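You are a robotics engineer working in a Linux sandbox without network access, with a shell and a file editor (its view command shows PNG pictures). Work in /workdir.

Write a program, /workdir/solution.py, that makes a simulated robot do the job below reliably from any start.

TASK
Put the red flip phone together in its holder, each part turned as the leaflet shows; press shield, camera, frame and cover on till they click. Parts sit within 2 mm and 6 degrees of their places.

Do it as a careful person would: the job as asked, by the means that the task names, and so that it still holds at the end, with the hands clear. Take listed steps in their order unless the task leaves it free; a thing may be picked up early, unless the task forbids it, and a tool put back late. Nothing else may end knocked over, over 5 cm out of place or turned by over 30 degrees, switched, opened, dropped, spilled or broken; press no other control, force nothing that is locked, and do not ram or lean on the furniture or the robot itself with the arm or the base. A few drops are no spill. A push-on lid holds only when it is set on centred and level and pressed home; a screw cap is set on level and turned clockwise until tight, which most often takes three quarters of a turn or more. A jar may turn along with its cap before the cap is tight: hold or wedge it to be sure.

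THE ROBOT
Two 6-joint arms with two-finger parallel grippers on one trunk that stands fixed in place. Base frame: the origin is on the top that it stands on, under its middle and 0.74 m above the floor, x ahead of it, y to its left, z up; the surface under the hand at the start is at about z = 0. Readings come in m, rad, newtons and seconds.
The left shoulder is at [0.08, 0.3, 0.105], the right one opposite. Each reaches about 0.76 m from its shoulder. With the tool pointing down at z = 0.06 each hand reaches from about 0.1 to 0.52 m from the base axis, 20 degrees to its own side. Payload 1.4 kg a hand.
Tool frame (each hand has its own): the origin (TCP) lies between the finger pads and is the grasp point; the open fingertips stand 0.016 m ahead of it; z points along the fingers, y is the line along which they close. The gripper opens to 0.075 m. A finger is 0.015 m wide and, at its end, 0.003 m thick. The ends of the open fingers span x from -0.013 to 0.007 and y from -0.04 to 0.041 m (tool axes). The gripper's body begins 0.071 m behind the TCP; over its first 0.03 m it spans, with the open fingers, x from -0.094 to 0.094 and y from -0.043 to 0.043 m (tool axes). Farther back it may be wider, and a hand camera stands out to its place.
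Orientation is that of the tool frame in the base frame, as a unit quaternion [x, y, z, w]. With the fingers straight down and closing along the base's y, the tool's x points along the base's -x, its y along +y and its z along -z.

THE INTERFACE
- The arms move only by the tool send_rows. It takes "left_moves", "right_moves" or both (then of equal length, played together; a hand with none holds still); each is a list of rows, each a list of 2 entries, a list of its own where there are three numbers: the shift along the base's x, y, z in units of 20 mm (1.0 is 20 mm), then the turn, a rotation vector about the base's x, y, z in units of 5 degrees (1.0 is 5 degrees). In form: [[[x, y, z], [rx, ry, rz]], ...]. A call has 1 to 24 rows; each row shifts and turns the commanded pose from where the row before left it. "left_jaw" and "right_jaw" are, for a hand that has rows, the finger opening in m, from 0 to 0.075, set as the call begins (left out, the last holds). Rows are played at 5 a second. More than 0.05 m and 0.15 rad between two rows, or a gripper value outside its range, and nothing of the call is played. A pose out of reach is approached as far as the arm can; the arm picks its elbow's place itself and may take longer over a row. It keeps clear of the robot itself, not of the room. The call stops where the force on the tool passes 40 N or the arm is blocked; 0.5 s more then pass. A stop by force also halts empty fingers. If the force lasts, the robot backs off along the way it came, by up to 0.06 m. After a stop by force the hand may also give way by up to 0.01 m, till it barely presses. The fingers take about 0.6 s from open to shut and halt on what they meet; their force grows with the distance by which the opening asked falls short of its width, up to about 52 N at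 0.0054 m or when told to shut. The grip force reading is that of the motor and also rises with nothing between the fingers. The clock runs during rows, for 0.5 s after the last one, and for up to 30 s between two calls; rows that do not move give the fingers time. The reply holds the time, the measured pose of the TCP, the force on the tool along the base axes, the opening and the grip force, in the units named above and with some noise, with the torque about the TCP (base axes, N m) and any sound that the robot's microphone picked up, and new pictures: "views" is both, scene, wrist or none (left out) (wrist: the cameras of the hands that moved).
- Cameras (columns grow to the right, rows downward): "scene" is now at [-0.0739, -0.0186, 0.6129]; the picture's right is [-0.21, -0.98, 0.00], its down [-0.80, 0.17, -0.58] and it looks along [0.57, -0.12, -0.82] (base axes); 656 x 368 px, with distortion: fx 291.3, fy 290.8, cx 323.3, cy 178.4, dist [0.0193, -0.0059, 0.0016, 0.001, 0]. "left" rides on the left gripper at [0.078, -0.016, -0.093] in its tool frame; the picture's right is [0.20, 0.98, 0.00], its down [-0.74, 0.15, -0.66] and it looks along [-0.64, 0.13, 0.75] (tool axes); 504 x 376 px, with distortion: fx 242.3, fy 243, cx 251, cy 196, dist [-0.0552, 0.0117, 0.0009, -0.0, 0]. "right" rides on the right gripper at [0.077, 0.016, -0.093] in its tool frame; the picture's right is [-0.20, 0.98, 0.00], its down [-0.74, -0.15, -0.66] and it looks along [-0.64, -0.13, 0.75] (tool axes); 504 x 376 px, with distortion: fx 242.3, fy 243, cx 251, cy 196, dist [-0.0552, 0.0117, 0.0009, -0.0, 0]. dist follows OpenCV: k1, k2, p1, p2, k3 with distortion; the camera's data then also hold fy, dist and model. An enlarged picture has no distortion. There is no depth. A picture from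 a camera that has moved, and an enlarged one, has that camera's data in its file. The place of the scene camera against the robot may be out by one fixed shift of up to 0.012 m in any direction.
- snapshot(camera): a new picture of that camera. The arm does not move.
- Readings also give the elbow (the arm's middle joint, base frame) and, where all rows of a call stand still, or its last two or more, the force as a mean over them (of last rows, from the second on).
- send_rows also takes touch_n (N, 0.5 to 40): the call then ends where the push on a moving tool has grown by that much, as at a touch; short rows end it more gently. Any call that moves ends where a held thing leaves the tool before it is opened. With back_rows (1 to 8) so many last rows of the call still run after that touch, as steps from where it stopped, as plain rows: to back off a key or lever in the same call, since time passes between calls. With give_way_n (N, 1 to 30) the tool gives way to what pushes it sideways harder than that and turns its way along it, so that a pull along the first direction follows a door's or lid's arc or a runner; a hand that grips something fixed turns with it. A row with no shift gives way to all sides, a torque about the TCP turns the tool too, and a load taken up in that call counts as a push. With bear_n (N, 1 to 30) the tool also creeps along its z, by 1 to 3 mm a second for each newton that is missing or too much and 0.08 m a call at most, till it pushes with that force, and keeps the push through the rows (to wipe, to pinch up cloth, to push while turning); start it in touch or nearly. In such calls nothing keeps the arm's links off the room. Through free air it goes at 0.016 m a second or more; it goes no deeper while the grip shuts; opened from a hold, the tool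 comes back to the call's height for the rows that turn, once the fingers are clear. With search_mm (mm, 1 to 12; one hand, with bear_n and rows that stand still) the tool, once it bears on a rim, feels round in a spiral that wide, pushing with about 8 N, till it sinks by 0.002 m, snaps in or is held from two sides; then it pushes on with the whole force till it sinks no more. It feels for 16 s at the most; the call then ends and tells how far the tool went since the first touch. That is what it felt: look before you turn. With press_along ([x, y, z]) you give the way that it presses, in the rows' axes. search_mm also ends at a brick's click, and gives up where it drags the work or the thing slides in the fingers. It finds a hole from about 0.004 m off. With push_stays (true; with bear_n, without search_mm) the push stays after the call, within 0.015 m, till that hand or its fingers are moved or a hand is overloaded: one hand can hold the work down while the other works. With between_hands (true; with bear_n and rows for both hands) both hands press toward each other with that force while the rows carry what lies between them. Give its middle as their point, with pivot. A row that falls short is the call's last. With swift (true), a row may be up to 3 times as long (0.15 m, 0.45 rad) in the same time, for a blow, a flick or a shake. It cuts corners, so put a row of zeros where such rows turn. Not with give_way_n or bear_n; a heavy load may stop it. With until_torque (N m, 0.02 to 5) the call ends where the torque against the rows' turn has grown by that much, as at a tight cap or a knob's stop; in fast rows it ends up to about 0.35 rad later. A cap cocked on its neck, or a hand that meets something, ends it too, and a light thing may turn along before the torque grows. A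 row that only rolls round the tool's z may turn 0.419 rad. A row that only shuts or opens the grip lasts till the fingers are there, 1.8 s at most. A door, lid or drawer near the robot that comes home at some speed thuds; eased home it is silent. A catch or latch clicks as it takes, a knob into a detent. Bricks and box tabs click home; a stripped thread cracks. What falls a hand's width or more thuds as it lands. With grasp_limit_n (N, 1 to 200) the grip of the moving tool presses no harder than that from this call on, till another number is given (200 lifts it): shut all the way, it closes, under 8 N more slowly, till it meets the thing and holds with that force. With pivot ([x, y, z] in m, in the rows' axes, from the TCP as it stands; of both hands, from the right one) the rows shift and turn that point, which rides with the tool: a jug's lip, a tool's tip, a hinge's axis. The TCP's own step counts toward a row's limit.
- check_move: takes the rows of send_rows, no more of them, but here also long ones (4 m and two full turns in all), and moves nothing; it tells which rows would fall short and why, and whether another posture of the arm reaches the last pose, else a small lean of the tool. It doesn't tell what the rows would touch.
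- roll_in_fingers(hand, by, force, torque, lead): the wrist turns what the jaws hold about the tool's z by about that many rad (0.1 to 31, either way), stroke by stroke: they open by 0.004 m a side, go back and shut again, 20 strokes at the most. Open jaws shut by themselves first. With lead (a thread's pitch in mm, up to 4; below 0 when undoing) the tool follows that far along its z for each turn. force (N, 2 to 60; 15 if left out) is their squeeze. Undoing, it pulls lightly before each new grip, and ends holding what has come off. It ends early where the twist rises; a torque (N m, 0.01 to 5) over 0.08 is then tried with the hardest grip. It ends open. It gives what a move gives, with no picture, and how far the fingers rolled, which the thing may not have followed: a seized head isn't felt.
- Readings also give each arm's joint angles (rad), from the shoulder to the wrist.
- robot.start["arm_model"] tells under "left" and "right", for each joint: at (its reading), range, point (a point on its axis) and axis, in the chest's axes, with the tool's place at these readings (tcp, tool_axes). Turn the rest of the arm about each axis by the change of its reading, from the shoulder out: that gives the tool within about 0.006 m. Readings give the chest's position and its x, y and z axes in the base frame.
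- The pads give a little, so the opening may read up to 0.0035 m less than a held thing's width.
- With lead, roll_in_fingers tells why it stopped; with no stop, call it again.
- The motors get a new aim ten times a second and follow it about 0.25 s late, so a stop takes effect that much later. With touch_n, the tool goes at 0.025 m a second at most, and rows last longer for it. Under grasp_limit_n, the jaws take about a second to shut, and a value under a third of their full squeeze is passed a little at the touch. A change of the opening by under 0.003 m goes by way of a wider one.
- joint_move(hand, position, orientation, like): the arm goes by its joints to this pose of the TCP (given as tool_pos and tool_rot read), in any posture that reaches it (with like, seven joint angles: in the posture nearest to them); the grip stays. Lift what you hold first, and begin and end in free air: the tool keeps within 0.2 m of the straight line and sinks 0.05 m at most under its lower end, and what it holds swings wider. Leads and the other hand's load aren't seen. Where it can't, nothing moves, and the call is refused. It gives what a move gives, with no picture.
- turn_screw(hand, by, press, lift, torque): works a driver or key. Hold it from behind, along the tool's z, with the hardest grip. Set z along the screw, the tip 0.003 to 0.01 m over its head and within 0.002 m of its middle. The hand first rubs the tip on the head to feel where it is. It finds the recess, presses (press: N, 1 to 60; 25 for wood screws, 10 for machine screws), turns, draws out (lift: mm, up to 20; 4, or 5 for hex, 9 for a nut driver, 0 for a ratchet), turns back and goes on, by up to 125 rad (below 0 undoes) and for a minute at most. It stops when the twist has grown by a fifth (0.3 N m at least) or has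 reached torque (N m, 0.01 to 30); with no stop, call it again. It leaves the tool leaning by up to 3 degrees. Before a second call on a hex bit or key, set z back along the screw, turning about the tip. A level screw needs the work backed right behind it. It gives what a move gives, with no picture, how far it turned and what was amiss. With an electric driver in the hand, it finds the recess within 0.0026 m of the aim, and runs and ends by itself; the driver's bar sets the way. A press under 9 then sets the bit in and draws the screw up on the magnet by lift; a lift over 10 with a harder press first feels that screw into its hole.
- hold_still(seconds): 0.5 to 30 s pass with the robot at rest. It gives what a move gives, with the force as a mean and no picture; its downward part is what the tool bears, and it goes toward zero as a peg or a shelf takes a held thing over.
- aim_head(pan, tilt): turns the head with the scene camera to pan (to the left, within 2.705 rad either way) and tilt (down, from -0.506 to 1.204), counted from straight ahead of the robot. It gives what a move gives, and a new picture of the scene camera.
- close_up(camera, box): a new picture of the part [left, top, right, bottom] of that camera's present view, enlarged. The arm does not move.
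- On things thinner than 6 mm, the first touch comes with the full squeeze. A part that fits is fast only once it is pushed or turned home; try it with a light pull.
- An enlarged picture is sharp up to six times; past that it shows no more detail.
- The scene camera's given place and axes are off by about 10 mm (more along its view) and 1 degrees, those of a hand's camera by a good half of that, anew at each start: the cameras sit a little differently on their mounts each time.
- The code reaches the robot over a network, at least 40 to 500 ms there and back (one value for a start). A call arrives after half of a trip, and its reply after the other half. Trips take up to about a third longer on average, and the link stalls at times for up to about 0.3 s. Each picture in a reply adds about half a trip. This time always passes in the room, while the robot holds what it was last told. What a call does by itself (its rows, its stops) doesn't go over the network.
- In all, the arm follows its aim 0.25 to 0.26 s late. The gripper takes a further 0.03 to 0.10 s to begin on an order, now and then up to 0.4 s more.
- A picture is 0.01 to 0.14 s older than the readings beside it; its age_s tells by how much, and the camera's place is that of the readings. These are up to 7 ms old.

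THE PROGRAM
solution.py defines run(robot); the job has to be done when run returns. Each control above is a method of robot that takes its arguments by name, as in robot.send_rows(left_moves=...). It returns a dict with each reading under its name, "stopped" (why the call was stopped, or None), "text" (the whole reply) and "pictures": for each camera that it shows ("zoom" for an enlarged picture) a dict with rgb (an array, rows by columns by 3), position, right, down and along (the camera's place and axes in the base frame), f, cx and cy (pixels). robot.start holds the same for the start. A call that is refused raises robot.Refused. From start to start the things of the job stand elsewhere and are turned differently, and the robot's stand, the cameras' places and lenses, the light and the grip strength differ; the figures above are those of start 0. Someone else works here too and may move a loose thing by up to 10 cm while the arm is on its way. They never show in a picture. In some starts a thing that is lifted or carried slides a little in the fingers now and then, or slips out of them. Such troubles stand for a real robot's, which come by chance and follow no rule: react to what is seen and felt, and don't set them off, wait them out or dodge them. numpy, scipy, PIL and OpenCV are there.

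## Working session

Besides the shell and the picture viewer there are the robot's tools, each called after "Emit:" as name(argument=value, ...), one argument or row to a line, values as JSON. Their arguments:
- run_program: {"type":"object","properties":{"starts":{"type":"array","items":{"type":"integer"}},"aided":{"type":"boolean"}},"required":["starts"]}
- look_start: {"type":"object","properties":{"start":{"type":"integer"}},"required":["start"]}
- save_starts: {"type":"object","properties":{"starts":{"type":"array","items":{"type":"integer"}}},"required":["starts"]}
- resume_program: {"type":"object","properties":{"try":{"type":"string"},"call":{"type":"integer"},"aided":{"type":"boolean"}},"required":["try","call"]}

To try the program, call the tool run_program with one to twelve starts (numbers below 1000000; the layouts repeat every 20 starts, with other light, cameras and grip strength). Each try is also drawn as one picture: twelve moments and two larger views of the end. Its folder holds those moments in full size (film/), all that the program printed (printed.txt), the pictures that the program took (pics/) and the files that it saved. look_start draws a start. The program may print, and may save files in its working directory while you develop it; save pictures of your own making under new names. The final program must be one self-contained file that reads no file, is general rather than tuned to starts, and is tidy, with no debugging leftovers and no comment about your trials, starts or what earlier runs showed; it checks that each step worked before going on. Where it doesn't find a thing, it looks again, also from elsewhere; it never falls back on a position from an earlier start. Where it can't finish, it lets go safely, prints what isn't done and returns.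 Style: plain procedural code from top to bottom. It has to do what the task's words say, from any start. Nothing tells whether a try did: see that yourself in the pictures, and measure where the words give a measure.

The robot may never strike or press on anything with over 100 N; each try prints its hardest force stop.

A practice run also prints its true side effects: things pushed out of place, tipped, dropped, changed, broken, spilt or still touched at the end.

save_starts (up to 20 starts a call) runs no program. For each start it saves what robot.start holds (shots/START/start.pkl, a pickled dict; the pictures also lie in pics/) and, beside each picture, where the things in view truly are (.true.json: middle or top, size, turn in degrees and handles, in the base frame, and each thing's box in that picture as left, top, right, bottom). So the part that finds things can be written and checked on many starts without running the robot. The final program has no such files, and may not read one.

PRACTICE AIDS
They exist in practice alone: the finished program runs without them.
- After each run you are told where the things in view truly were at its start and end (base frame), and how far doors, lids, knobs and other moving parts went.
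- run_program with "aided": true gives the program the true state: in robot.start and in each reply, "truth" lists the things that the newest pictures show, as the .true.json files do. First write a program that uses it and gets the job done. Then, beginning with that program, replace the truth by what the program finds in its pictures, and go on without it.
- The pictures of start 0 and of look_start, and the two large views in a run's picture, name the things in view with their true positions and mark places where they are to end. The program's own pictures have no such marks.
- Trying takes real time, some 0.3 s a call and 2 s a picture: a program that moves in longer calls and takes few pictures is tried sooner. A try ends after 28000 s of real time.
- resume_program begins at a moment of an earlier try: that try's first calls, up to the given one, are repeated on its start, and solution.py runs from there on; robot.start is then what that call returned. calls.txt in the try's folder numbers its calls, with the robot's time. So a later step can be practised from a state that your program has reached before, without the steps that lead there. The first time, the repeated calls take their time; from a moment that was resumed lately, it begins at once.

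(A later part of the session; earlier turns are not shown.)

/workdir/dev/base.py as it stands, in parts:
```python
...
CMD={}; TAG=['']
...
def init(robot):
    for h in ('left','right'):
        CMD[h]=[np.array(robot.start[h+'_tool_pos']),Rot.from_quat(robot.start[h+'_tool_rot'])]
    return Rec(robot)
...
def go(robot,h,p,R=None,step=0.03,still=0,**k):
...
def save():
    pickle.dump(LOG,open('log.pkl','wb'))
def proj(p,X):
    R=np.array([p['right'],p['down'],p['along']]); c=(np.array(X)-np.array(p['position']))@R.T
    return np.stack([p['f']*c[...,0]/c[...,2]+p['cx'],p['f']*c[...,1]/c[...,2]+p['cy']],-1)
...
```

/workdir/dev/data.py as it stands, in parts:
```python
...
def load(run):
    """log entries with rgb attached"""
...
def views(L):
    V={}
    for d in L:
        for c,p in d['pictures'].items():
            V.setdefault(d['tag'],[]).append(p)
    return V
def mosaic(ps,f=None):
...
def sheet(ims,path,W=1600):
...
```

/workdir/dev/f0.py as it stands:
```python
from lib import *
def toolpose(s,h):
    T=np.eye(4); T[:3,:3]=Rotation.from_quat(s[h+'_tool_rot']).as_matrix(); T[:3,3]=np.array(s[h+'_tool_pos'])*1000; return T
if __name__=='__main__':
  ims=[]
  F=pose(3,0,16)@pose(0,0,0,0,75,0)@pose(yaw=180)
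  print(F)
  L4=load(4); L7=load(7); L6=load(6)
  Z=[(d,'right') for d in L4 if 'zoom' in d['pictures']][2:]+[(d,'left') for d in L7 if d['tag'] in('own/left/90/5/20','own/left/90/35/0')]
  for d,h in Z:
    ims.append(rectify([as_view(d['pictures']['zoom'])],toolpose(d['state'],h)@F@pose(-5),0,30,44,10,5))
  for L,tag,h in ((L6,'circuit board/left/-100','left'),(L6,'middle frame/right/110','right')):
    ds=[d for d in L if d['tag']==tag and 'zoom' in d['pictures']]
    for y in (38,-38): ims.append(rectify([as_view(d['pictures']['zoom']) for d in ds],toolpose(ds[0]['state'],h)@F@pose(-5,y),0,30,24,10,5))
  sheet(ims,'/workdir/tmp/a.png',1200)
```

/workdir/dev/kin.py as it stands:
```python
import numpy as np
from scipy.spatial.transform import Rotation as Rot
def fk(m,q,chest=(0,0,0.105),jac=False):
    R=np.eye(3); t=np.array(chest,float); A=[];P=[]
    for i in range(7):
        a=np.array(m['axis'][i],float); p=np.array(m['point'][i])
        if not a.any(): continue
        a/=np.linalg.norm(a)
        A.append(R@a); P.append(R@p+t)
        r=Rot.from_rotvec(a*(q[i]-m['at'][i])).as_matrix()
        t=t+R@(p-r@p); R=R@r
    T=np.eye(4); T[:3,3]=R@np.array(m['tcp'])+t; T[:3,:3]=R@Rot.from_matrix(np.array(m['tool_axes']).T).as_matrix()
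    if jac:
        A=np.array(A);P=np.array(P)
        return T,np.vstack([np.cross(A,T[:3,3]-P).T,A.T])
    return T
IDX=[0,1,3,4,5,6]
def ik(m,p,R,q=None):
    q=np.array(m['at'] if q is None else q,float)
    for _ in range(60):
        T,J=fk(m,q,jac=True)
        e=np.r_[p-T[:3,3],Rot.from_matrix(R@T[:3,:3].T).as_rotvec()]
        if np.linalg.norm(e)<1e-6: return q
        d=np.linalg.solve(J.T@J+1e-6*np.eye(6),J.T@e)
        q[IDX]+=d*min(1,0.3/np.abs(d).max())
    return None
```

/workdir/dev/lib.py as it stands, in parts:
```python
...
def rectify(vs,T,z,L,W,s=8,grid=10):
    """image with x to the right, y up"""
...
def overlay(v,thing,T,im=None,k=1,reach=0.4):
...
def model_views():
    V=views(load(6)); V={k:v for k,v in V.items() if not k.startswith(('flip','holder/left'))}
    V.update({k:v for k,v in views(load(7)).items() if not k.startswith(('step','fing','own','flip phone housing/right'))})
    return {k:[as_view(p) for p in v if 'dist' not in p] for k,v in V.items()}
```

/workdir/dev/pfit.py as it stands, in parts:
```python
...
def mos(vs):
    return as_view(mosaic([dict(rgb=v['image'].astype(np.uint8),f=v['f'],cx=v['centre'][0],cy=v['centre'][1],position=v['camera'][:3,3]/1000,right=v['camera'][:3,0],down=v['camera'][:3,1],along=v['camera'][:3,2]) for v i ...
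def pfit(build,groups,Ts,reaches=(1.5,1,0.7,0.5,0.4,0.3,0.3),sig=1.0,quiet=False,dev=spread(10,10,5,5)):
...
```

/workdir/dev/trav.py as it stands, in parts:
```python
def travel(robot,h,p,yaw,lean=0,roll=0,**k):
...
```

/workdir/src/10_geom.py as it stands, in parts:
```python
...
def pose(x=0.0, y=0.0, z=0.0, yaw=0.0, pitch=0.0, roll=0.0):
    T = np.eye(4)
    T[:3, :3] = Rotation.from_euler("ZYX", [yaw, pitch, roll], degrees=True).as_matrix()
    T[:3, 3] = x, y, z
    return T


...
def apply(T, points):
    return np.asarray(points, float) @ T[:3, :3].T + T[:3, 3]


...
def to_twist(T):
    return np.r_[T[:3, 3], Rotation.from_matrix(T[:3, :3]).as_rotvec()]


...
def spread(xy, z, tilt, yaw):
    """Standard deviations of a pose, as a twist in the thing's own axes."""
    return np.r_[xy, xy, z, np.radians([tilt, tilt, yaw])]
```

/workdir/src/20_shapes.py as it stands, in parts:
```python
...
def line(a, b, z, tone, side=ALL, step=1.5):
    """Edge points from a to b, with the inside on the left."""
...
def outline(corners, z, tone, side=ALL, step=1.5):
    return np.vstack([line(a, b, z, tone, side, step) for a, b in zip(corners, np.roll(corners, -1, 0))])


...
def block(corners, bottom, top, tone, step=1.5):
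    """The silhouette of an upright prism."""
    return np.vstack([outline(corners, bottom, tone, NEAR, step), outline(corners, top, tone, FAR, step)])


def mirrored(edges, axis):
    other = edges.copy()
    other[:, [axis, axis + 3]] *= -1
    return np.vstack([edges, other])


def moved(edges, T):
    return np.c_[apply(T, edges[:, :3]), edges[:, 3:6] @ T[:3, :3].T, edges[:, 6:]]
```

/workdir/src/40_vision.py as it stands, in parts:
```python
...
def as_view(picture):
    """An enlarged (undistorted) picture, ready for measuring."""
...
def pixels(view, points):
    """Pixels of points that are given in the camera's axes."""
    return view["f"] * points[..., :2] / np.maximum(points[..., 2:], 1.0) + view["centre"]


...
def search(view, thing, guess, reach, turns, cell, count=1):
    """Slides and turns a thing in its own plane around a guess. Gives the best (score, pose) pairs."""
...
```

View /workdir/tmp/a.png

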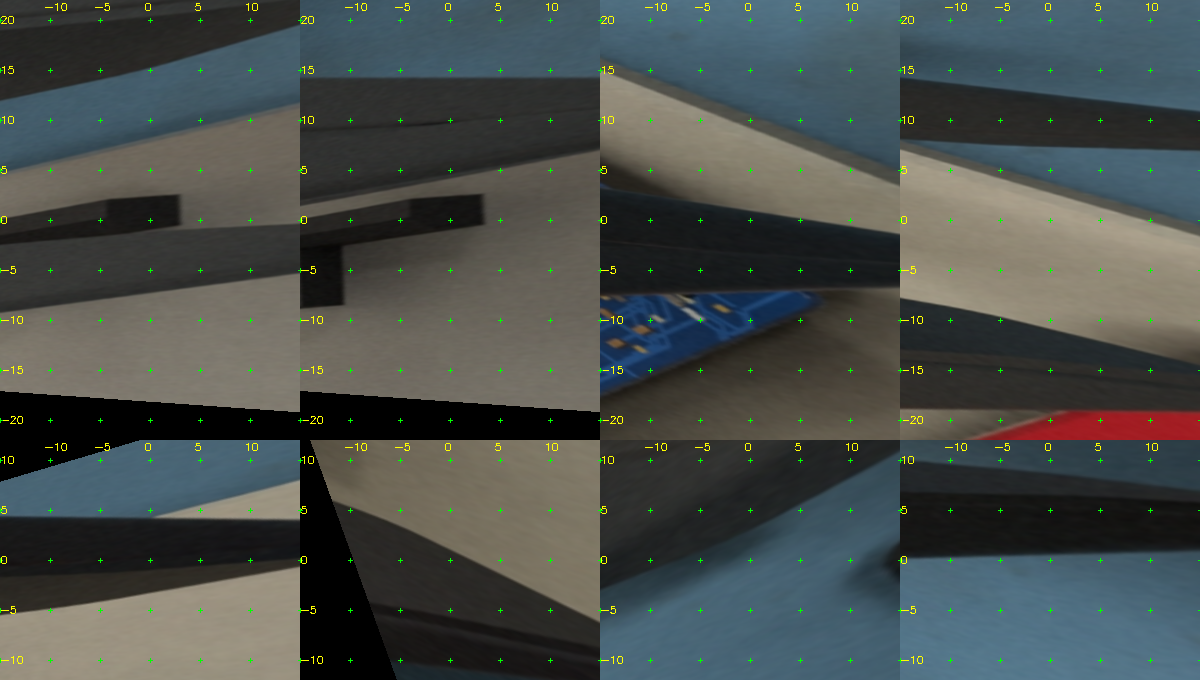

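```bash
cd /workdir/dev; sed -i 's/pose(0,0,0,0,75,0)/pose(0,0,0,0,145,0)/; s/F@pose(-5),0,30,44,10,5/F@pose(0),0,24,44,10,5/; s/pose(-5,y),0,30,24,10,5/pose(0,y),0,24,24,10,5/' f0.py; sed -i 's/,1200)/,960)/' f0.py; python3 f0.py
```

```text
[[ 0.82  0.    0.57  3.  ]
 [ 0.   -1.    0.    0.  ]
 [ 0.57  0.   -0.82 16.  ]
 [ 0.    0.    0.    1.  ]]
```

View /workdir/tmp/a.png

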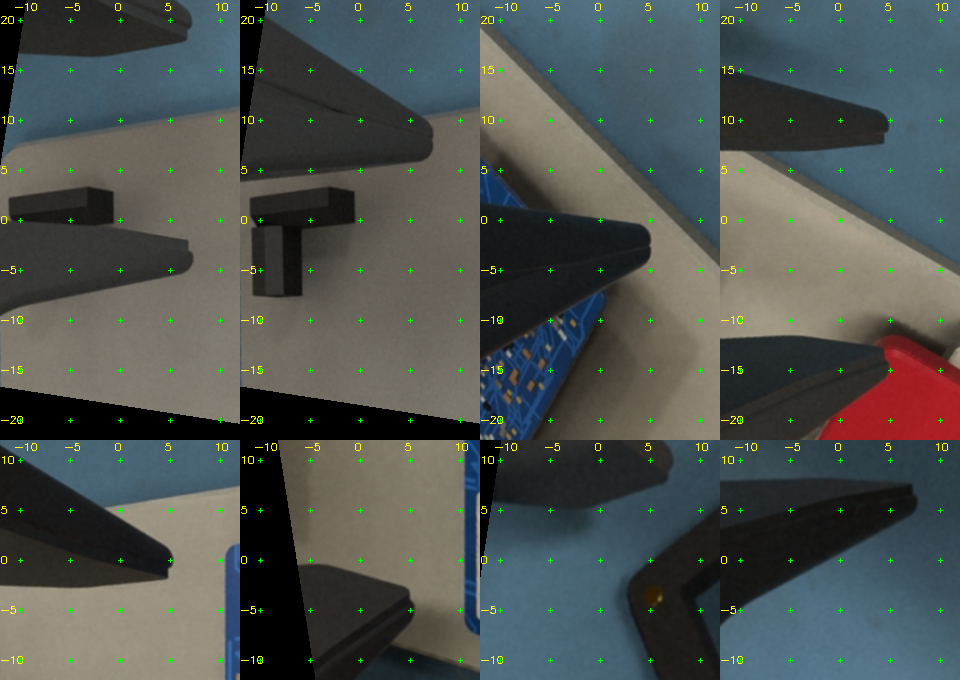

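```bash
cd /workdir; cat > dev/e6.py <<'E'
def run(robot):
    robot=init(robot)
    for h,s in (('left',1),('right',-1)):
        TAG[0]='go'; travel(robot,h,[0.2,s*0.16,0.11],-s*110,0)
        for jaw in (0.075,0.07,0.05,0.03,0.012):
            TAG[0]='%s/%d'%(h,jaw*1000)
            r=go(robot,h,CMD[h][0],still=3,views='wrist',**{h+'_jaw':jaw})
            R=Rot.from_quat(r[h+'_tool_rot'])
            for y in (1,-1):
                uv=proj(r['pictures'][h],np.array(r[h+'_tool_pos'])+R.apply([0.004,y*(jaw/2+0.002),0.016]))
                robot.close_up(camera=h,box=[int(uv[0]-42),int(uv[1]-31),int(uv[0]+42),int(uv[1]+31)])
        TAG[0]='go'; travel(robot,h,[0.3,s*0.3,0.11],0,0)
    save()
E
cat dev/base.py dev/kin.py dev/trav.py dev/e6.py > solution.py
```

```text
(no output)
```

Emit:
run_program(
  starts=[7,9,12],
  aided=true,
)

```text
start 7: the program ran to its end; ended at 34 s after 34 calls; force stops 0; side effects: none; picture: runs/010_start7/film.png
truly, at the start (base frame, m): flip phone housing middle [0.229, 0.044, 0.007], turned 37.0 degrees; key mat middle [0.314, 0.19, 0.015], turned -87.0 degrees; circuit board middle [0.31, 0.27, 0.015], turned -87.0 degrees; sim card middle [0.447, -0.221, 0.013], turned -98.0 degrees; ringer middle [0.44, -0.27, 0.015], turned -98.0 degrees; flat battery middle [0.432, -0.329, 0.016], turned -98.0 degrees; shield can middle [0.46, -0.129, 0.014], turned -98.0 degrees; camera module middle [0.453, -0.176, 0.016], turned -98.0 degrees; middle frame middle [0.307, -0.21, 0.005], turned -107.0 degrees; battery cover middle [0.305, 0.354, 0.015], turned -87.0 degrees; narrow parts rest middle [0.446, -0.232, 0.007], turned -98.0 degrees; wide parts rest middle [0.31, 0.27, 0.007], turned -87.0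 degrees; case hood middle [0.41, 0.565, 0.04], turned -90.0 degrees; leaflet middle [0.626, 0.081, 0.133], turned -91.0 degrees; contact plate middle [0.35, 0.685, 0.007], turned -90.0 degrees
truly, at the end (base frame, m): flip phone housing middle [0.229, 0.044, 0.007], turned 37.0 degrees; key mat middle [0.314, 0.19, 0.015], turned -87.0 degrees; circuit board middle [0.31, 0.27, 0.015], turned -87.0 degrees; sim card middle [0.447, -0.221, 0.013], turned -98.0 degrees; ringer middle [0.44, -0.27, 0.015], turned -98.0 degrees; flat battery middle [0.432, -0.329, 0.016], turned -98.0 degrees; shield can middle [0.46, -0.129, 0.014], turned -98.0 degrees; camera module middle [0.453, -0.176, 0.016], turned -98.0 degrees; middle frame middle [0.307, -0.21, 0.005], turned -107.0 degrees; battery cover middle [0.305, 0.354, 0.015], turned -87.0 degrees; wide parts rest middle [0.31, 0.27, 0.007], turned -87.0 degrees; narrow parts rest middle [0.446, -0.232, 0.007], turned -98.0 degrees; case hood middle [0.41, 0.565, 0.04], turned -90.0 degrees; leaflet middle [0.626, 0.081, 0.133], turned -91.0 degrees

start 9: the program ran to its end; ended at 37 s after 34 calls; force stops 0; side effects: none; picture: runs/010_start9/film.png
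truly, at the start (base frame, m): flip phone housing middle [0.228, -0.077, 0.007], turned -72.0 degrees; key mat middle [0.368, 0.145, 0.015], turned -64.0 degrees; circuit board middle [0.332, 0.217, 0.015], turned -64.0 degrees; sim card middle [0.434, -0.24, 0.013], turned -100.0 degrees; ringer middle [0.425, -0.289, 0.015], turned -100.0 degrees; flat battery middle [0.414, -0.347, 0.016], turned -100.0 degrees; shield can middle [0.451, -0.148, 0.014], turned -100.0 degrees; camera module middle [0.442, -0.195, 0.016], turned -100.0 degrees; middle frame middle [0.249, -0.214, 0.005], turned -104.0 degrees; battery cover middle [0.295, 0.292, 0.015], turned -64.0 degrees; narrow parts rest middle [0.432, -0.25, 0.007], turned -100.0 degrees; wide parts rest middle [0.332, 0.217, 0.007], turned -64.0 degrees; case hood middle [0.41, 0.515, 0.04], turned -90.0 degrees; leaflet middle [0.617, -0.047, 0.133], turned -90.0 degrees; contact plate middle [0.35, 0.635, 0.007], turned -90.0 degrees
truly, at the end (base frame, m): flip phone housing middle [0.228, -0.077, 0.007], turned -72.0 degrees; key mat middle [0.368, 0.145, 0.015], turned -64.0 degrees; circuit board middle [0.332, 0.217, 0.015], turned -64.0 degrees; sim card middle [0.434, -0.24, 0.013], turned -100.0 degrees; ringer middle [0.425, -0.289, 0.015], turned -100.0 degrees; flat battery middle [0.414, -0.347, 0.016], turned -100.0 degrees; shield can middle [0.451, -0.148, 0.014], turned -100.0 degrees; camera module middle [0.442, -0.195, 0.016], turned -100.0 degrees; middle frame middle [0.249, -0.214, 0.005], turned -104.0 degrees; battery cover middle [0.295, 0.292, 0.015], turned -64.0 degrees; wide parts rest middle [0.332, 0.217, 0.007], turned -64.0 degrees; narrow parts rest middle [0.432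, -0.25, 0.007], turned -100.0 degrees; case hood middle [0.41, 0.515, 0.04], turned -90.0 degrees; contact plate middle [0.35, 0.635, 0.007], turned -90.0 degrees; usb board middle [0.46, 0.625, 0.02], turned -90.0 degrees; board rest middle [0.46, 0.625, 0.007], turned -90.0 degrees

start 12: the program ran to its end; ended at 33 s after 34 calls; force stops 0; side effects: none; picture: runs/010_start12/film.png
truly, at the start (base frame, m): flip phone housing middle [0.245, 0.123, 0.007], turned -10.0 degrees; key mat middle [0.398, 0.154, 0.015], turned -100.0 degrees; circuit board middle [0.411, 0.233, 0.015], turned -100.0 degrees; sim card middle [0.463, -0.175, 0.013], turned -89.0 degrees; ringer middle [0.463, -0.225, 0.015], turned -89.0 degrees; flat battery middle [0.464, -0.284, 0.016], turned -89.0 degrees; shield can middle [0.462, -0.082, 0.014], turned -89.0 degrees; camera module middle [0.462, -0.13, 0.016], turned -89.0 degrees; middle frame middle [0.252, -0.299, 0.005], turned 2.0 degrees; battery cover middle [0.425, 0.316, 0.015], turned -100.0 degrees; wide parts rest middle [0.411, 0.233, 0.007], turned -100.0 degrees; narrow parts rest middle [0.463, -0.186, 0.007], turned -89.0 degrees; case hood middle [0.41, 0.565, 0.04], turned -90.0 degrees; leaflet middle [0.612, 0.037, 0.133], turned -91.0 degrees; contact plate middle [0.35, 0.685, 0.007], turned -90.0 degrees
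truly, at the end (base frame, m): flip phone housing middle [0.245, 0.123, 0.007], turned -10.0 degrees; key mat middle [0.398, 0.154, 0.015], turned -100.0 degrees; circuit board middle [0.411, 0.233, 0.015], turned -100.0 degrees; sim card middle [0.463, -0.175, 0.013], turned -89.0 degrees; ringer middle [0.463, -0.225, 0.015], turned -89.0 degrees; flat battery middle [0.464, -0.284, 0.016], turned -89.0 degrees; shield can middle [0.462, -0.082, 0.014], turned -89.0 degrees; camera module middle [0.462, -0.13, 0.016], turned -89.0 degrees; middle frame middle [0.252, -0.299, 0.005], turned 2.0 degrees; battery cover middle [0.425, 0.316, 0.015], turned -100.0 degrees; wide parts rest middle [0.411, 0.233, 0.007], turned -100.0 degrees; narrow parts rest middle [0.463, -0.186, 0.007], turned -89.0 degrees; case hood middle [0.41, 0.565, 0.04], turned -90.0 degrees; leaflet middle [0.612, 0.037, 0.133], turned -91.0 degrees
```

```bash
cd /workdir/dev; cat > f1.py <<'E'
from lib import *
from f0 import toolpose
from scipy.optimize import least_squares
F=pose(3,0,16)@pose(0,0,0,0,145,0)@pose(yaw=180)
def back(v,T,uv):
    M=inv(T)@v['camera']; d=np.c_[(uv-v['centre'])/v['f'],np.ones(len(uv))]@M[:3,:3].T
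    return M[:3,3]-d*M[2,3]/d[:,2:]
OUT=[];ims=[]
for st in (7,9,12):
    L=load(f'/workdir/runs/010_start{st}')
    for h in ('left','right'):
        obs=[]; ds=[d for d in L if d['tag'].startswith(h) and 'zoom' in d['pictures']]
        for k,d in enumerate(ds):
            v=as_view(d['pictures']['zoom']); v['camera']=inv(toolpose(ds[0]['state'],h))@as_view(ds[0]['pictures']['zoom'])['camera']
            w=d['state'][h+'_grip_width']*1000; s=-1 if k%2==0 else 1
            T=F@pose(4,s*(w/2+2)); r=rectify([v],T,0,30,30,20,0).astype(np.float32)[:,:,2]
            r0=r.copy(); bg=np.median(r[r>0]); r[r0==0]=bg; fg=np.percentile(r,3); m=(r<(bg+fg)/2).astype(np.uint8)
            n,lab,stt,_=cv2.connectedComponentsWithStats(m); m=lab==1+np.argmax(stt[1:,4])
            x=np.nonzero(m.any(0))[0].max(); ys=np.nonzero(m[:,x-10])[0]; y=ys.min() if s>0 else ys.max()
            P=apply(T,[x/20-15,15-y/20,0]); obs.append((v,w,s,pixels(v,apply(inv(v['camera']),P))))
        def res(p): return np.concatenate([pixels(v,apply(inv(v['camera'])@F@pose(p[0],p[1],p[2],p[3],0,p[4]),[0,s*(w/2+p[5]),0]))-uv for v,w,s,uv in obs])
        r=least_squares(res,np.zeros(6),loss='soft_l1'); print(st,h,r.x,np.abs(r.fun).round(1),[round(o[1],1) for o in obs[::2]])
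        p=r.x; T=F@pose(p[0],p[1],p[2],p[3],0,p[4]); OUT.append((h,obs,T))
        if st==9: ims+=[rectify([v],T@pose(-2,s*(w/2)),0,8,12,25,2) for v,w,s,_ in obs[:2]+obs[4:]]
pickle.dump(OUT,open('/workdir/tmp/fing.pkl','wb'))
sheet(ims,'/workdir/tmp/a.png',1600)
E
python3 f1.py
```

```text
7 left [ 2.42 -0.64 10.56 -0.06 -6.81  0.94] [  0.3   2.3   0.7   0.2   3.2   2.9   0.2   0.2 126.9  40.1   1.6   0.4   0.5  25.5   0.6   0.5 145.1  26.7   1.6   0.4] [75.1, 70.0, 50.0, 29.9, 11.9]
7 right [-0.09 -0.88 14.1  -0.01  0.47  2.82] [0.1 0.1 0.2 0.4 0.3 0.5 0.  0.1 0.1 0.2 0.4 0.2 0.4 0.3 0.1 0.2 0.4 0.2 0.1 0.2] [75.1, 70.0, 50.0, 29.9, 11.9]
9 left [-2.25 -3.16 10.44  0.44 -0.17  2.66] [0.2 0.  0.3 0.2 0.6 0.4 0.8 0.2 1.1 0.1 0.3 0.2 0.3 0.1 0.2 0.2 0.1 0.4 0.2 0.1] [74.9, 70.1, 49.9, 30.1, 12.2]
9 right [ 4.72 -1.13 -0.18  0.24 -0.66  2.73] [  0.5   0.5   2.5   0.9   1.2   0.1   0.9   0.3   0.9   0.2  38.2  14.8   0.2   0.6 155.   44.1   0.3   0.5   0.4   0.4] [74.9, 70.1, 49.9, 30.1, 12.2]
12 left [ 11.23 -12.91 -11.75   8.48  37.17  18.84] [  1.4   2.2   2.2   4.4  54.6  57.1   0.2   2.7 101.1  11.9   6.2   6.2  46.7  69.    1.1  15.4   0.1  83.1   9.4  24.5] [74.9, 70.0, 50.0, 30.1, 11.9]
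12 right [-0.03 -3.5   5.02 -0.16  0.21  2.79] [0.5 0.1 0.6 0.5 0.1 0.1 0.3 0.2 0.4 0.1 0.1 0.  0.5 0.3 1.  0.5 0.6 0.2 0.7 0.1] [74.9, 70.0, 50.0, 30.1, 11.9]
```

View /workdir/tmp/a.png

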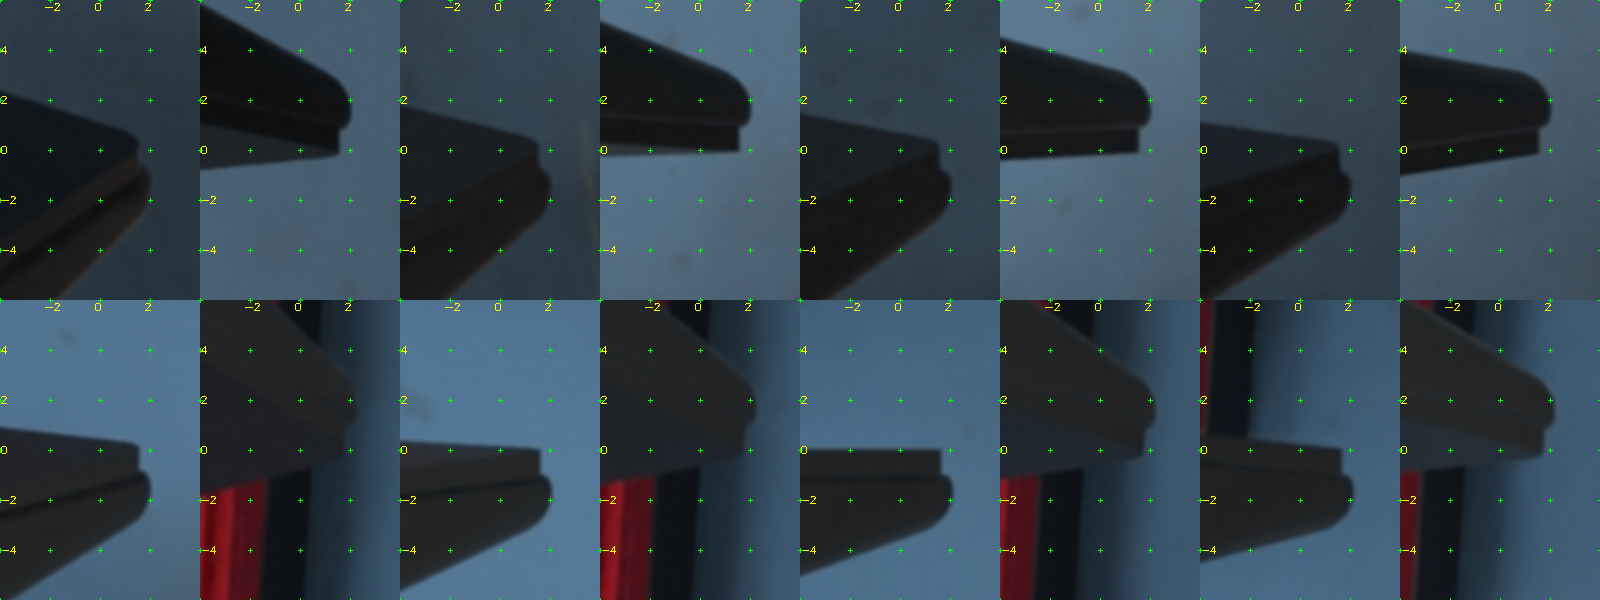

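```bash
cd /workdir/dev; cat > f2.py <<'E'
from pfit import *
from f0 import toolpose
OUT=pickle.load(open('/workdir/tmp/fing.pkl','rb'))
K=(-0.2,-0.4,-0.6)
def tip(P):
    pts=[(P('a0',0),1.15),(0,1.5),(P('a1',-.12),2.0),(P('a2',-.3),2.45),(-.6,P('b0',2.85)),(-1.1,P('b1',3.2))]
    e=[line(a,b,0,K,step=.15) for a,b in zip(pts,pts[1:])]+[line((P('p',-.42),.2),(P('p',-.42),.75),0,K,step=.15)]
    e[-2][:,2]=P('z1',0.8)*(-.6-e[-2][:,0])/.5
    o=line((-1.1,P('b1',3.2)),(-3,P('b2',3.8)),0,K,step=.15); o[:,2]=P('z1',0.8)+P('dz',1.5)*(-1.1-o[:,0])
    return np.vstack(e+[o])
def build(P): return dict(edges=np.vstack([mirrored(moved(tip(P),pose(0,w/2)),1) for w in (75,12)]),boxes=[])
G=[OUT[i] for i in (1,2,3,5)]
th,Ts,vals=pfit(build,[[o[0] for o in g[1][:2]+g[1][8:]] for g in G],[g[2] for g in G],dev=spread(5,5,.7,.7))
for g,T in zip(G,Ts): print(to_twist(inv(g[2])@T)*[1,1,1,57,57,57])
# hull overlay
L=load('/workdir/runs/010_start7'); ims=[]
UP=pose(0,0,0,0,180,0)
Gt=np.eye(4); Gt[:3,3]=Ts[0][:3,3]; Gt=Gt@UP
SEC=[(0,0,6.5,3),(25,-6,13,8),(60,-14,20,28),(75,-16,22,32)]
for tag in ('right/75','right/30'):
    d=[d for d in L if d['tag']==tag][0]; p=d['pictures']['right']; v=as_view(p); w=d['right_grip_width']*1000
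    Km=np.array([[p['f'],0,p['cx']],[0,p['fy'],p['cy']],[0,0,1]]); im=cv2.undistort(p['rgb'],Km,np.array(p['dist'],float))
    for s in (1,-1):
        for a,b in zip(SEC,SEC[1:]):
            X=np.array([[x,s*(w/2+y),z] for z,x0,x1,t in (a,b) for x in (x0,x1) for y in (0,t)])
            cv2.polylines(im,[cv2.convexHull(pixels(v,apply(inv(v['camera'])@toolpose(d,'right')@Gt,X)).astype(np.int32))],True,(255,255,0))
    ims.append(im[120:])
V=views(load(7)); L7=load(7)
for tag in ('fing/left/90/35/20',):
    m=mosaic(V[tag]); v=as_view(m); d=[d for d in L7 if d['tag']==tag][-1]; T=toolpose(d['state'],'left')@pose(3,0,16)@UP
    ims.append(rectify([v],T@pose(0,10,0,0,0,90),0,50,40,8,5))
sheet(ims,'/workdir/tmp/a.png',1600)
E
python3 f2.py
cat > m2.py <<'E'
from pfit import *
V=model_views(); R=rectangle
def holder(P):
    c=P('c',0.5); xi,yi=53+c,26+c; t=P('t',5); xo,yo=xi+t,yi+t; x0=P('x0',42); y0=P('y0',15.5); z=10; h=z+P('h',7); hc=z+P('hc',4.5)
    def wall(a,b,top,tone): return np.vstack([line(a,b,z,tone,NEAR,1),line(a,b,top,tone,FAR,1)])
    br=np.vstack([wall((xo,y0),(xo,yo),h,DARK),wall((xo,yo),(x0,yo),h,DARK),wall((x0,yo),(x0,yi+1.5),h,DARK),line((x0,yi),(xi-1,yi),z,DARK,NEAR,1),line((xi,yi-1),(xi,y0),z,DARK,NEAR,1),wall((xi+1.5,y0),(xo,y0),h,DARK)])
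    B=[[min(sx*a,sx*xo)+.1,min(sy*b,sy*yo)+.1,z,max(sx*a,sx*xo)-.1,max(sy*b,sy*yo)-.1,h-.1] for sx in(1,-1) for sy in (1,-1) for a,b in ((x0,yi),(xi,y0))]
    return dict(edges=np.vstack([mirrored(mirrored(br,0),1),block(R(P('yx',-56),0,P('yl',5),P('yw',16)),z,z+P('yh',4),YELLOW,1),
      outline(R(0,0,P('l',135),P('w',82),P('r',5)),P('pz',9.5),WARM,FAR,3),outline(R(0,0,P('l',135),P('w',82),P('r',5)),P('z0',0),(0,-.3,-.8),NEAR,3)]),boxes=B)
ks,Ts,_=pickle.load(open('/workdir/tmp/fit_holder.pkl','rb')); T2=[]
for k,T in zip(ks,Ts):
    c=V[k][0]['camera'][:3,3]; T=T@pose(z=10); T[:3,3]=c+(T[:3,3]-c)*0.885; T2.append(T@pose(z=-10))
th,Ts,vals=pfit(holder,[V[k] for k in ks],T2,reaches=(3,2,2,1.5,1.5,1,1,.7,.5,.4,.3),sig=2)
for T in Ts: print(to_twist(T)*[1,1,1,57,57,57])
sheet([overlay(mos(V[ks[i]]),th,Ts[i],k=0.8) for i in (0,1,4)],'/workdir/tmp/b.png',1700)
pickle.dump((ks,Ts,th),open(f'/workdir/tmp/fit_holder2.pkl','wb'))
E
python3 m2.py
```

```text
   1.00/0.009 1.00/0.011 0.95/0.014 1.00/0.007
   a0=-0.11 a1=-0.04 a2=-0.19 b0=2.95 b1=3.22 p=-0.48 z1=0.39 b2=3.80 dz=1.44
[ 0.03 -0.04  0.22 -0.    0.34 -0.04]
[ 0.02 -0.04 -0.61 -0.14  0.49 -0.03]
[ 0.18 -0.04 -0.41  0.76 -2.5  -0.17]
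[ 0.05  0.   -0.23  0.06  0.82 -0.02]
   0.70/0.046 0.70/0.113 0.62/0.104 0.65/0.066 0.48/0.029
   c=0.93 t=5.12 x0=42.77 y0=15.69 h=6.64 hc=4.50(2.00) yx=-56.70 yl=4.71 yw=15.86 yh=7.16(0.07) l=136.76(0.08) w=85.88(0.07) r=6.26(0.07) pz=8.79 z0=1.82
[364.15  22.58  -2.4    1.18   1.17   1.28]
[367.15  20.98  -3.5    1.22   0.36   1.75]
[373.74  21.23  -1.84  -0.84   1.11   1.07]
[377.99  27.12  -1.32  -0.79   0.63   1.14]
[380.36  25.54   0.95  -1.81   0.21   0.75]
```

View /workdir/tmp/a.png

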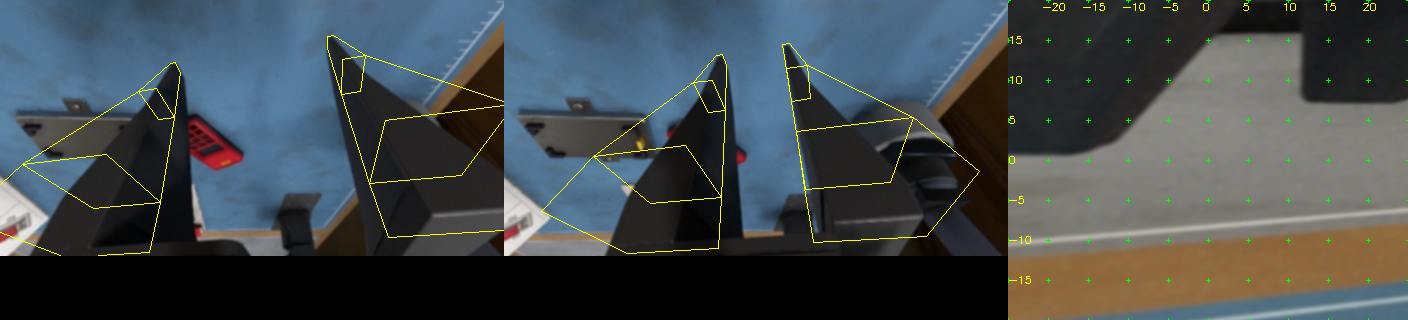

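View /workdir/tmp/b.png

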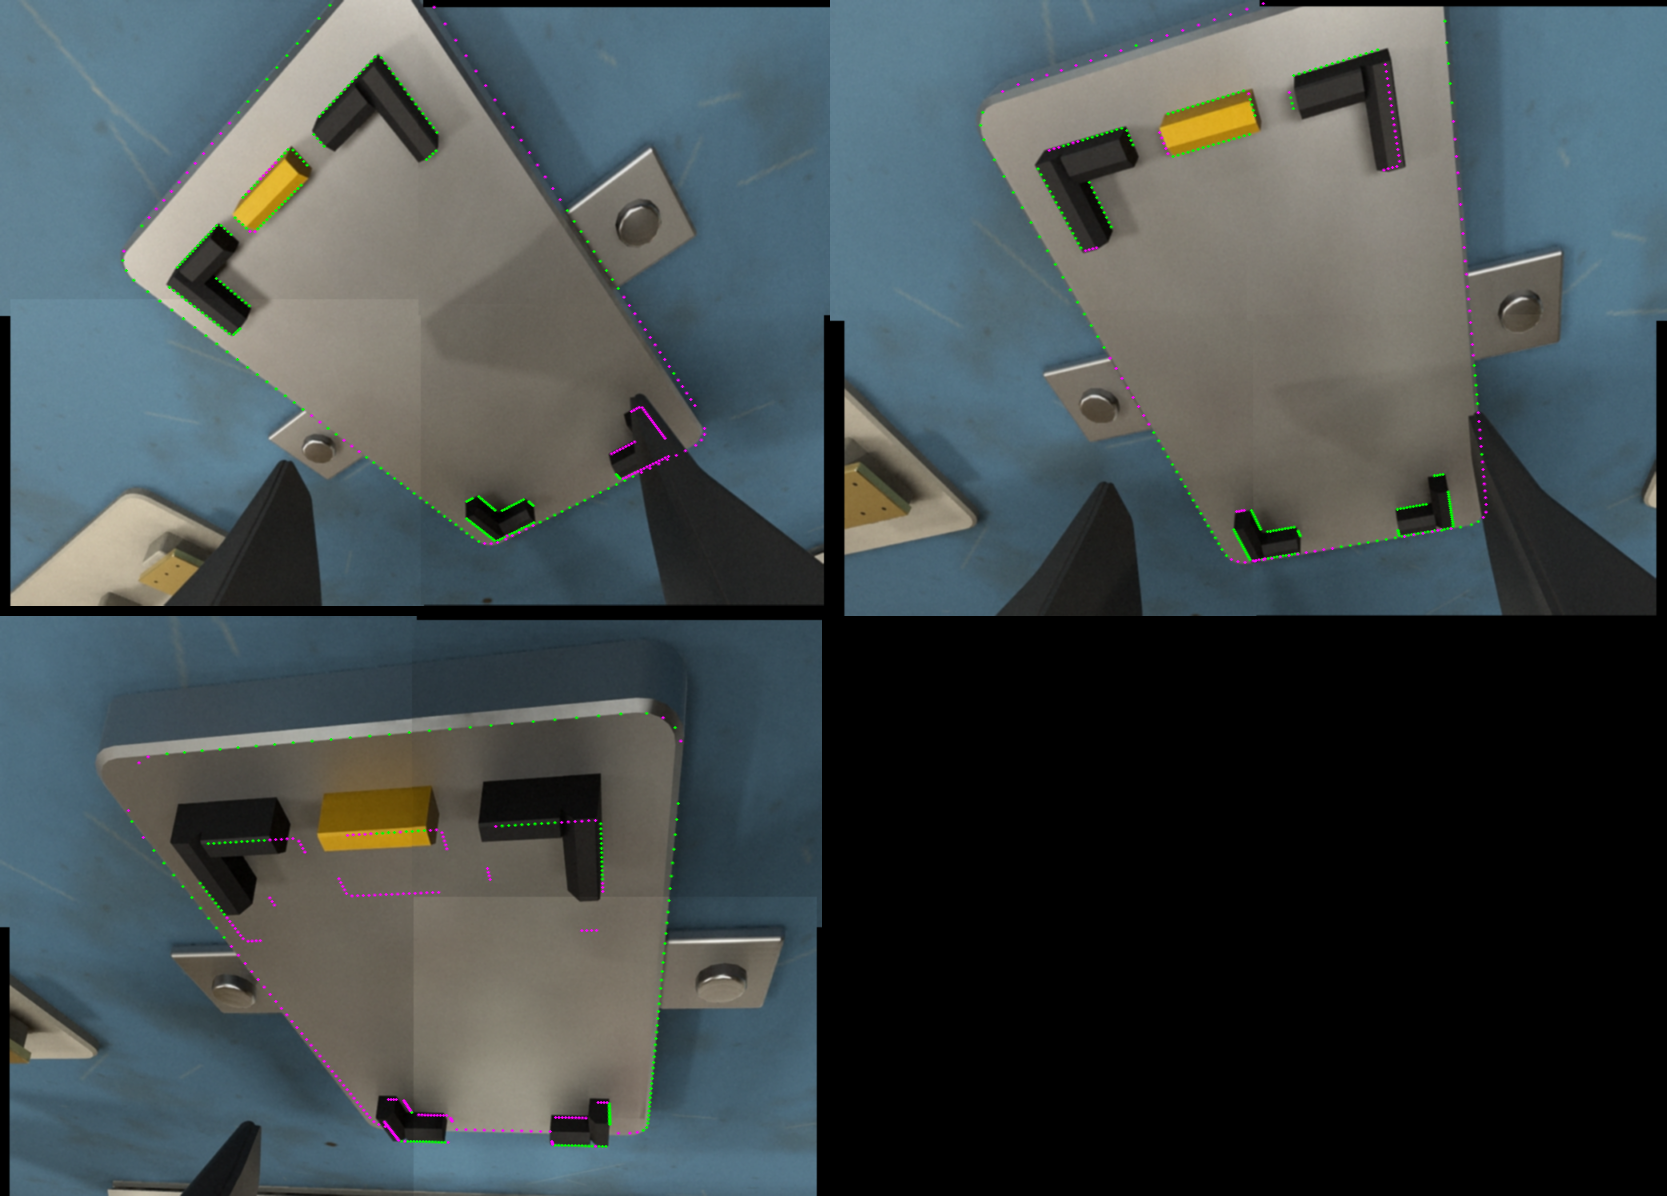

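```bash
cd /workdir/dev; cat > m2.py <<'E'
from pfit import *
V=model_views(); R=rectangle
def holder(P):
    c=P('c',0.5); xi,yi=53+c,26+c; t=P('t',5); xo,yo=xi+t,yi+t; x0=P('x0',42.4); y0=P('y0',15.5); z=10; h=z+P('h',7)
    def wall(a,b,top,tone): return np.vstack([line(a,b,z,tone,NEAR,1),line(a,b,top,tone,FAR,1)])
    br=np.vstack([wall((xo,y0),(xo,yo),h,DARK),wall((xo,yo),(x0,yo),h,DARK),wall((x0,yo),(x0,yi+2),h,DARK),line((x0,yi),(xi-1,yi),z,DARK,NEAR,1),line((xi,yi-1),(xi,y0),z,DARK,NEAR,1),wall((xi+2,y0),(xo,y0),h,DARK)])
    B=[[min(sx*a,sx*xo)+.1,min(sy*b,sy*yo)+.1,z,max(sx*a,sx*xo)-.1,max(sy*b,sy*yo)-.1,h-.1] for sx in(1,-1) for sy in (1,-1) for a,b in ((x0,yi),(xi,y0))]
    yw=P('yw',8); yx=P('yx',-58.5); yh=z+P('yh',7)
    return dict(edges=np.vstack([mirrored(mirrored(br,0),1),wall((yx,yw),(yx,-yw),yh,YELLOW),mirrored(wall((yx+3,yw),(yx,yw),yh,YELLOW),1),
      outline(R(P('px',0),0,P('l',136),P('w',84),P('r',6)),P('pz',8.8),WARM,ALL,3)]),boxes=B)
ks=[k for k in V if k.startswith('holder')]; th=holder(lambda n,v:v); T2=[]
for k in ks:
    best=max([fit(V[k],th,T,spread(10,10,3,3),3) for dz in (-5,0,5) for s,T in search(mos(V[k]),th,pose(372,24,dz),20,range(-4,5,2),1.2,2)],key=lambda r:r[1]); T2.append(best[0])
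th,Ts,vals=pfit(holder,[V[k] for k in ks],T2,reaches=(2,2,1.5,1.5,1,1,.7,.5,.4,.3),sig=2)
for T in Ts: print(to_twist(T)*[1,1,1,57,57,57])
pickle.dump((ks,Ts,th),open(f'/workdir/tmp/fit_holder2.pkl','wb'))
# rests, with the parts on them, in the whole pictures
def flat(p):
    K=np.array([[p['f'],0,p['cx']],[0,p['fy'],p['cy']],[0,0,1]]); K2=K.copy(); K2[1,1]=p['f']
    return as_view(dict(p,rgb=cv2.undistort(p['rgb'],K,np.array(p['dist'],float),None,K2)))
W=views(load(6)); W.update(views(load(7)))
for rest,parts,l,w in (('wide',dict(cover=84,board=0,mat=-80),120,222),('narrow',dict(shield=104,camera=56,sim=11,ringer=-39,battery=-98),60,240)):
    F={n:pickle.load(open(f'/workdir/tmp/fit_{n}.pkl','rb')) for n in parts}; G=[];Ts=[]
    for n in parts:
        for k,T in zip(*F[n][:2]):
            G.append(V[k]+[flat(W[k][0])]); Ts.append(T@pose(0,-parts[n],-13))
    def build(P):
        E=[outline(R(0,0,l,w,P('r',6)),P('z',3),WARM,FAR,2)]
        for n in parts:
            e=F[n][2]['edges'].copy(); e[:,:3]*=1+P('s_'+n,0)/100
            E.append(moved(e,pose(P('x_'+n,0),P('y_'+n,parts[n]),P('z_'+n,13) if n not in('board','sim') else 13)))
        return dict(edges=np.vstack(E),boxes=[])
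    pfit(build,G,Ts,reaches=(4,3,2,1.4,1,.7,.5,.4,.3,.3),sig=2)
E
time python3 m2.py
```

```text
   0.80/0.029 0.82/0.037 0.82/0.039 0.73/0.045 0.93/0.025
   c=0.48 t=4.98 x0=42.36 y0=15.43 h=6.78 yw=7.88 yx=-58.43 yh=7.35(0.06) px=0.12 l=136.01(0.06) w=83.97(0.06) r=5.77 pz=8.90
[363.39  22.96  -1.3    0.21   1.35   1.16]
[365.35  21.65  -0.48   0.42   1.57   1.29]
[372.9   20.82  -0.52  -0.22   1.3    1.23]
[377.89  26.29  -0.07  -0.14   0.96   1.3 ]
[370.35  26.37   3.55  -1.79  -1.04   0.78]
   0.73/0.094 0.84/0.054 0.85/0.074 0.70/0.150 0.86/0.109 0.81/0.091 0.82/0.086 0.81/0.091 0.78/0.117 0.99/0.067 0.85/0.101 0.76/0.147 0.75/0.199
   r=5.75(0.07) z=3.42 s_cover=0.09 x_cover=0.06 y_cover=84.26 z_cover=13.14 s_board=0.21 x_board=0.07 y_board=0.15 s_mat=-0.39 x_mat=0.05 y_mat=-80.05 z_mat=12.60
   0.75/0.196 0.90/0.142 0.92/0.136 0.81/0.151 0.82/0.124 0.87/0.152 0.87/0.110 0.81/0.151 0.90/0.127 0.87/0.102 0.80/0.098 0.81/0.144 0.88/0.142 0.84/0.087 0.71/0.121 0.82/0.134 0.80/0.148 0.92/0.096 0.64/0.128 0.72/0.137
   r=5.44(0.06) z=3.51 s_shield=-5.09(0.05) x_shield=0.07 y_shield=104.55 z_shield=12.98 s_camera=-2.20(0.05) x_camera=0.25 y_camera=56.68 z_camera=13.11 s_sim=0.78 x_sim=0.25 y_sim=11.48 s_ringer=0.48(0.05) x_ringer=0.30 y_ringer=-38.84 z_ringer=12.93 s_battery=-0.71 x_battery=0.29 y_battery=-98.30 z_battery=12.70
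real	0m23.603s
user	0m34.704s
sys	0m0.621s
```

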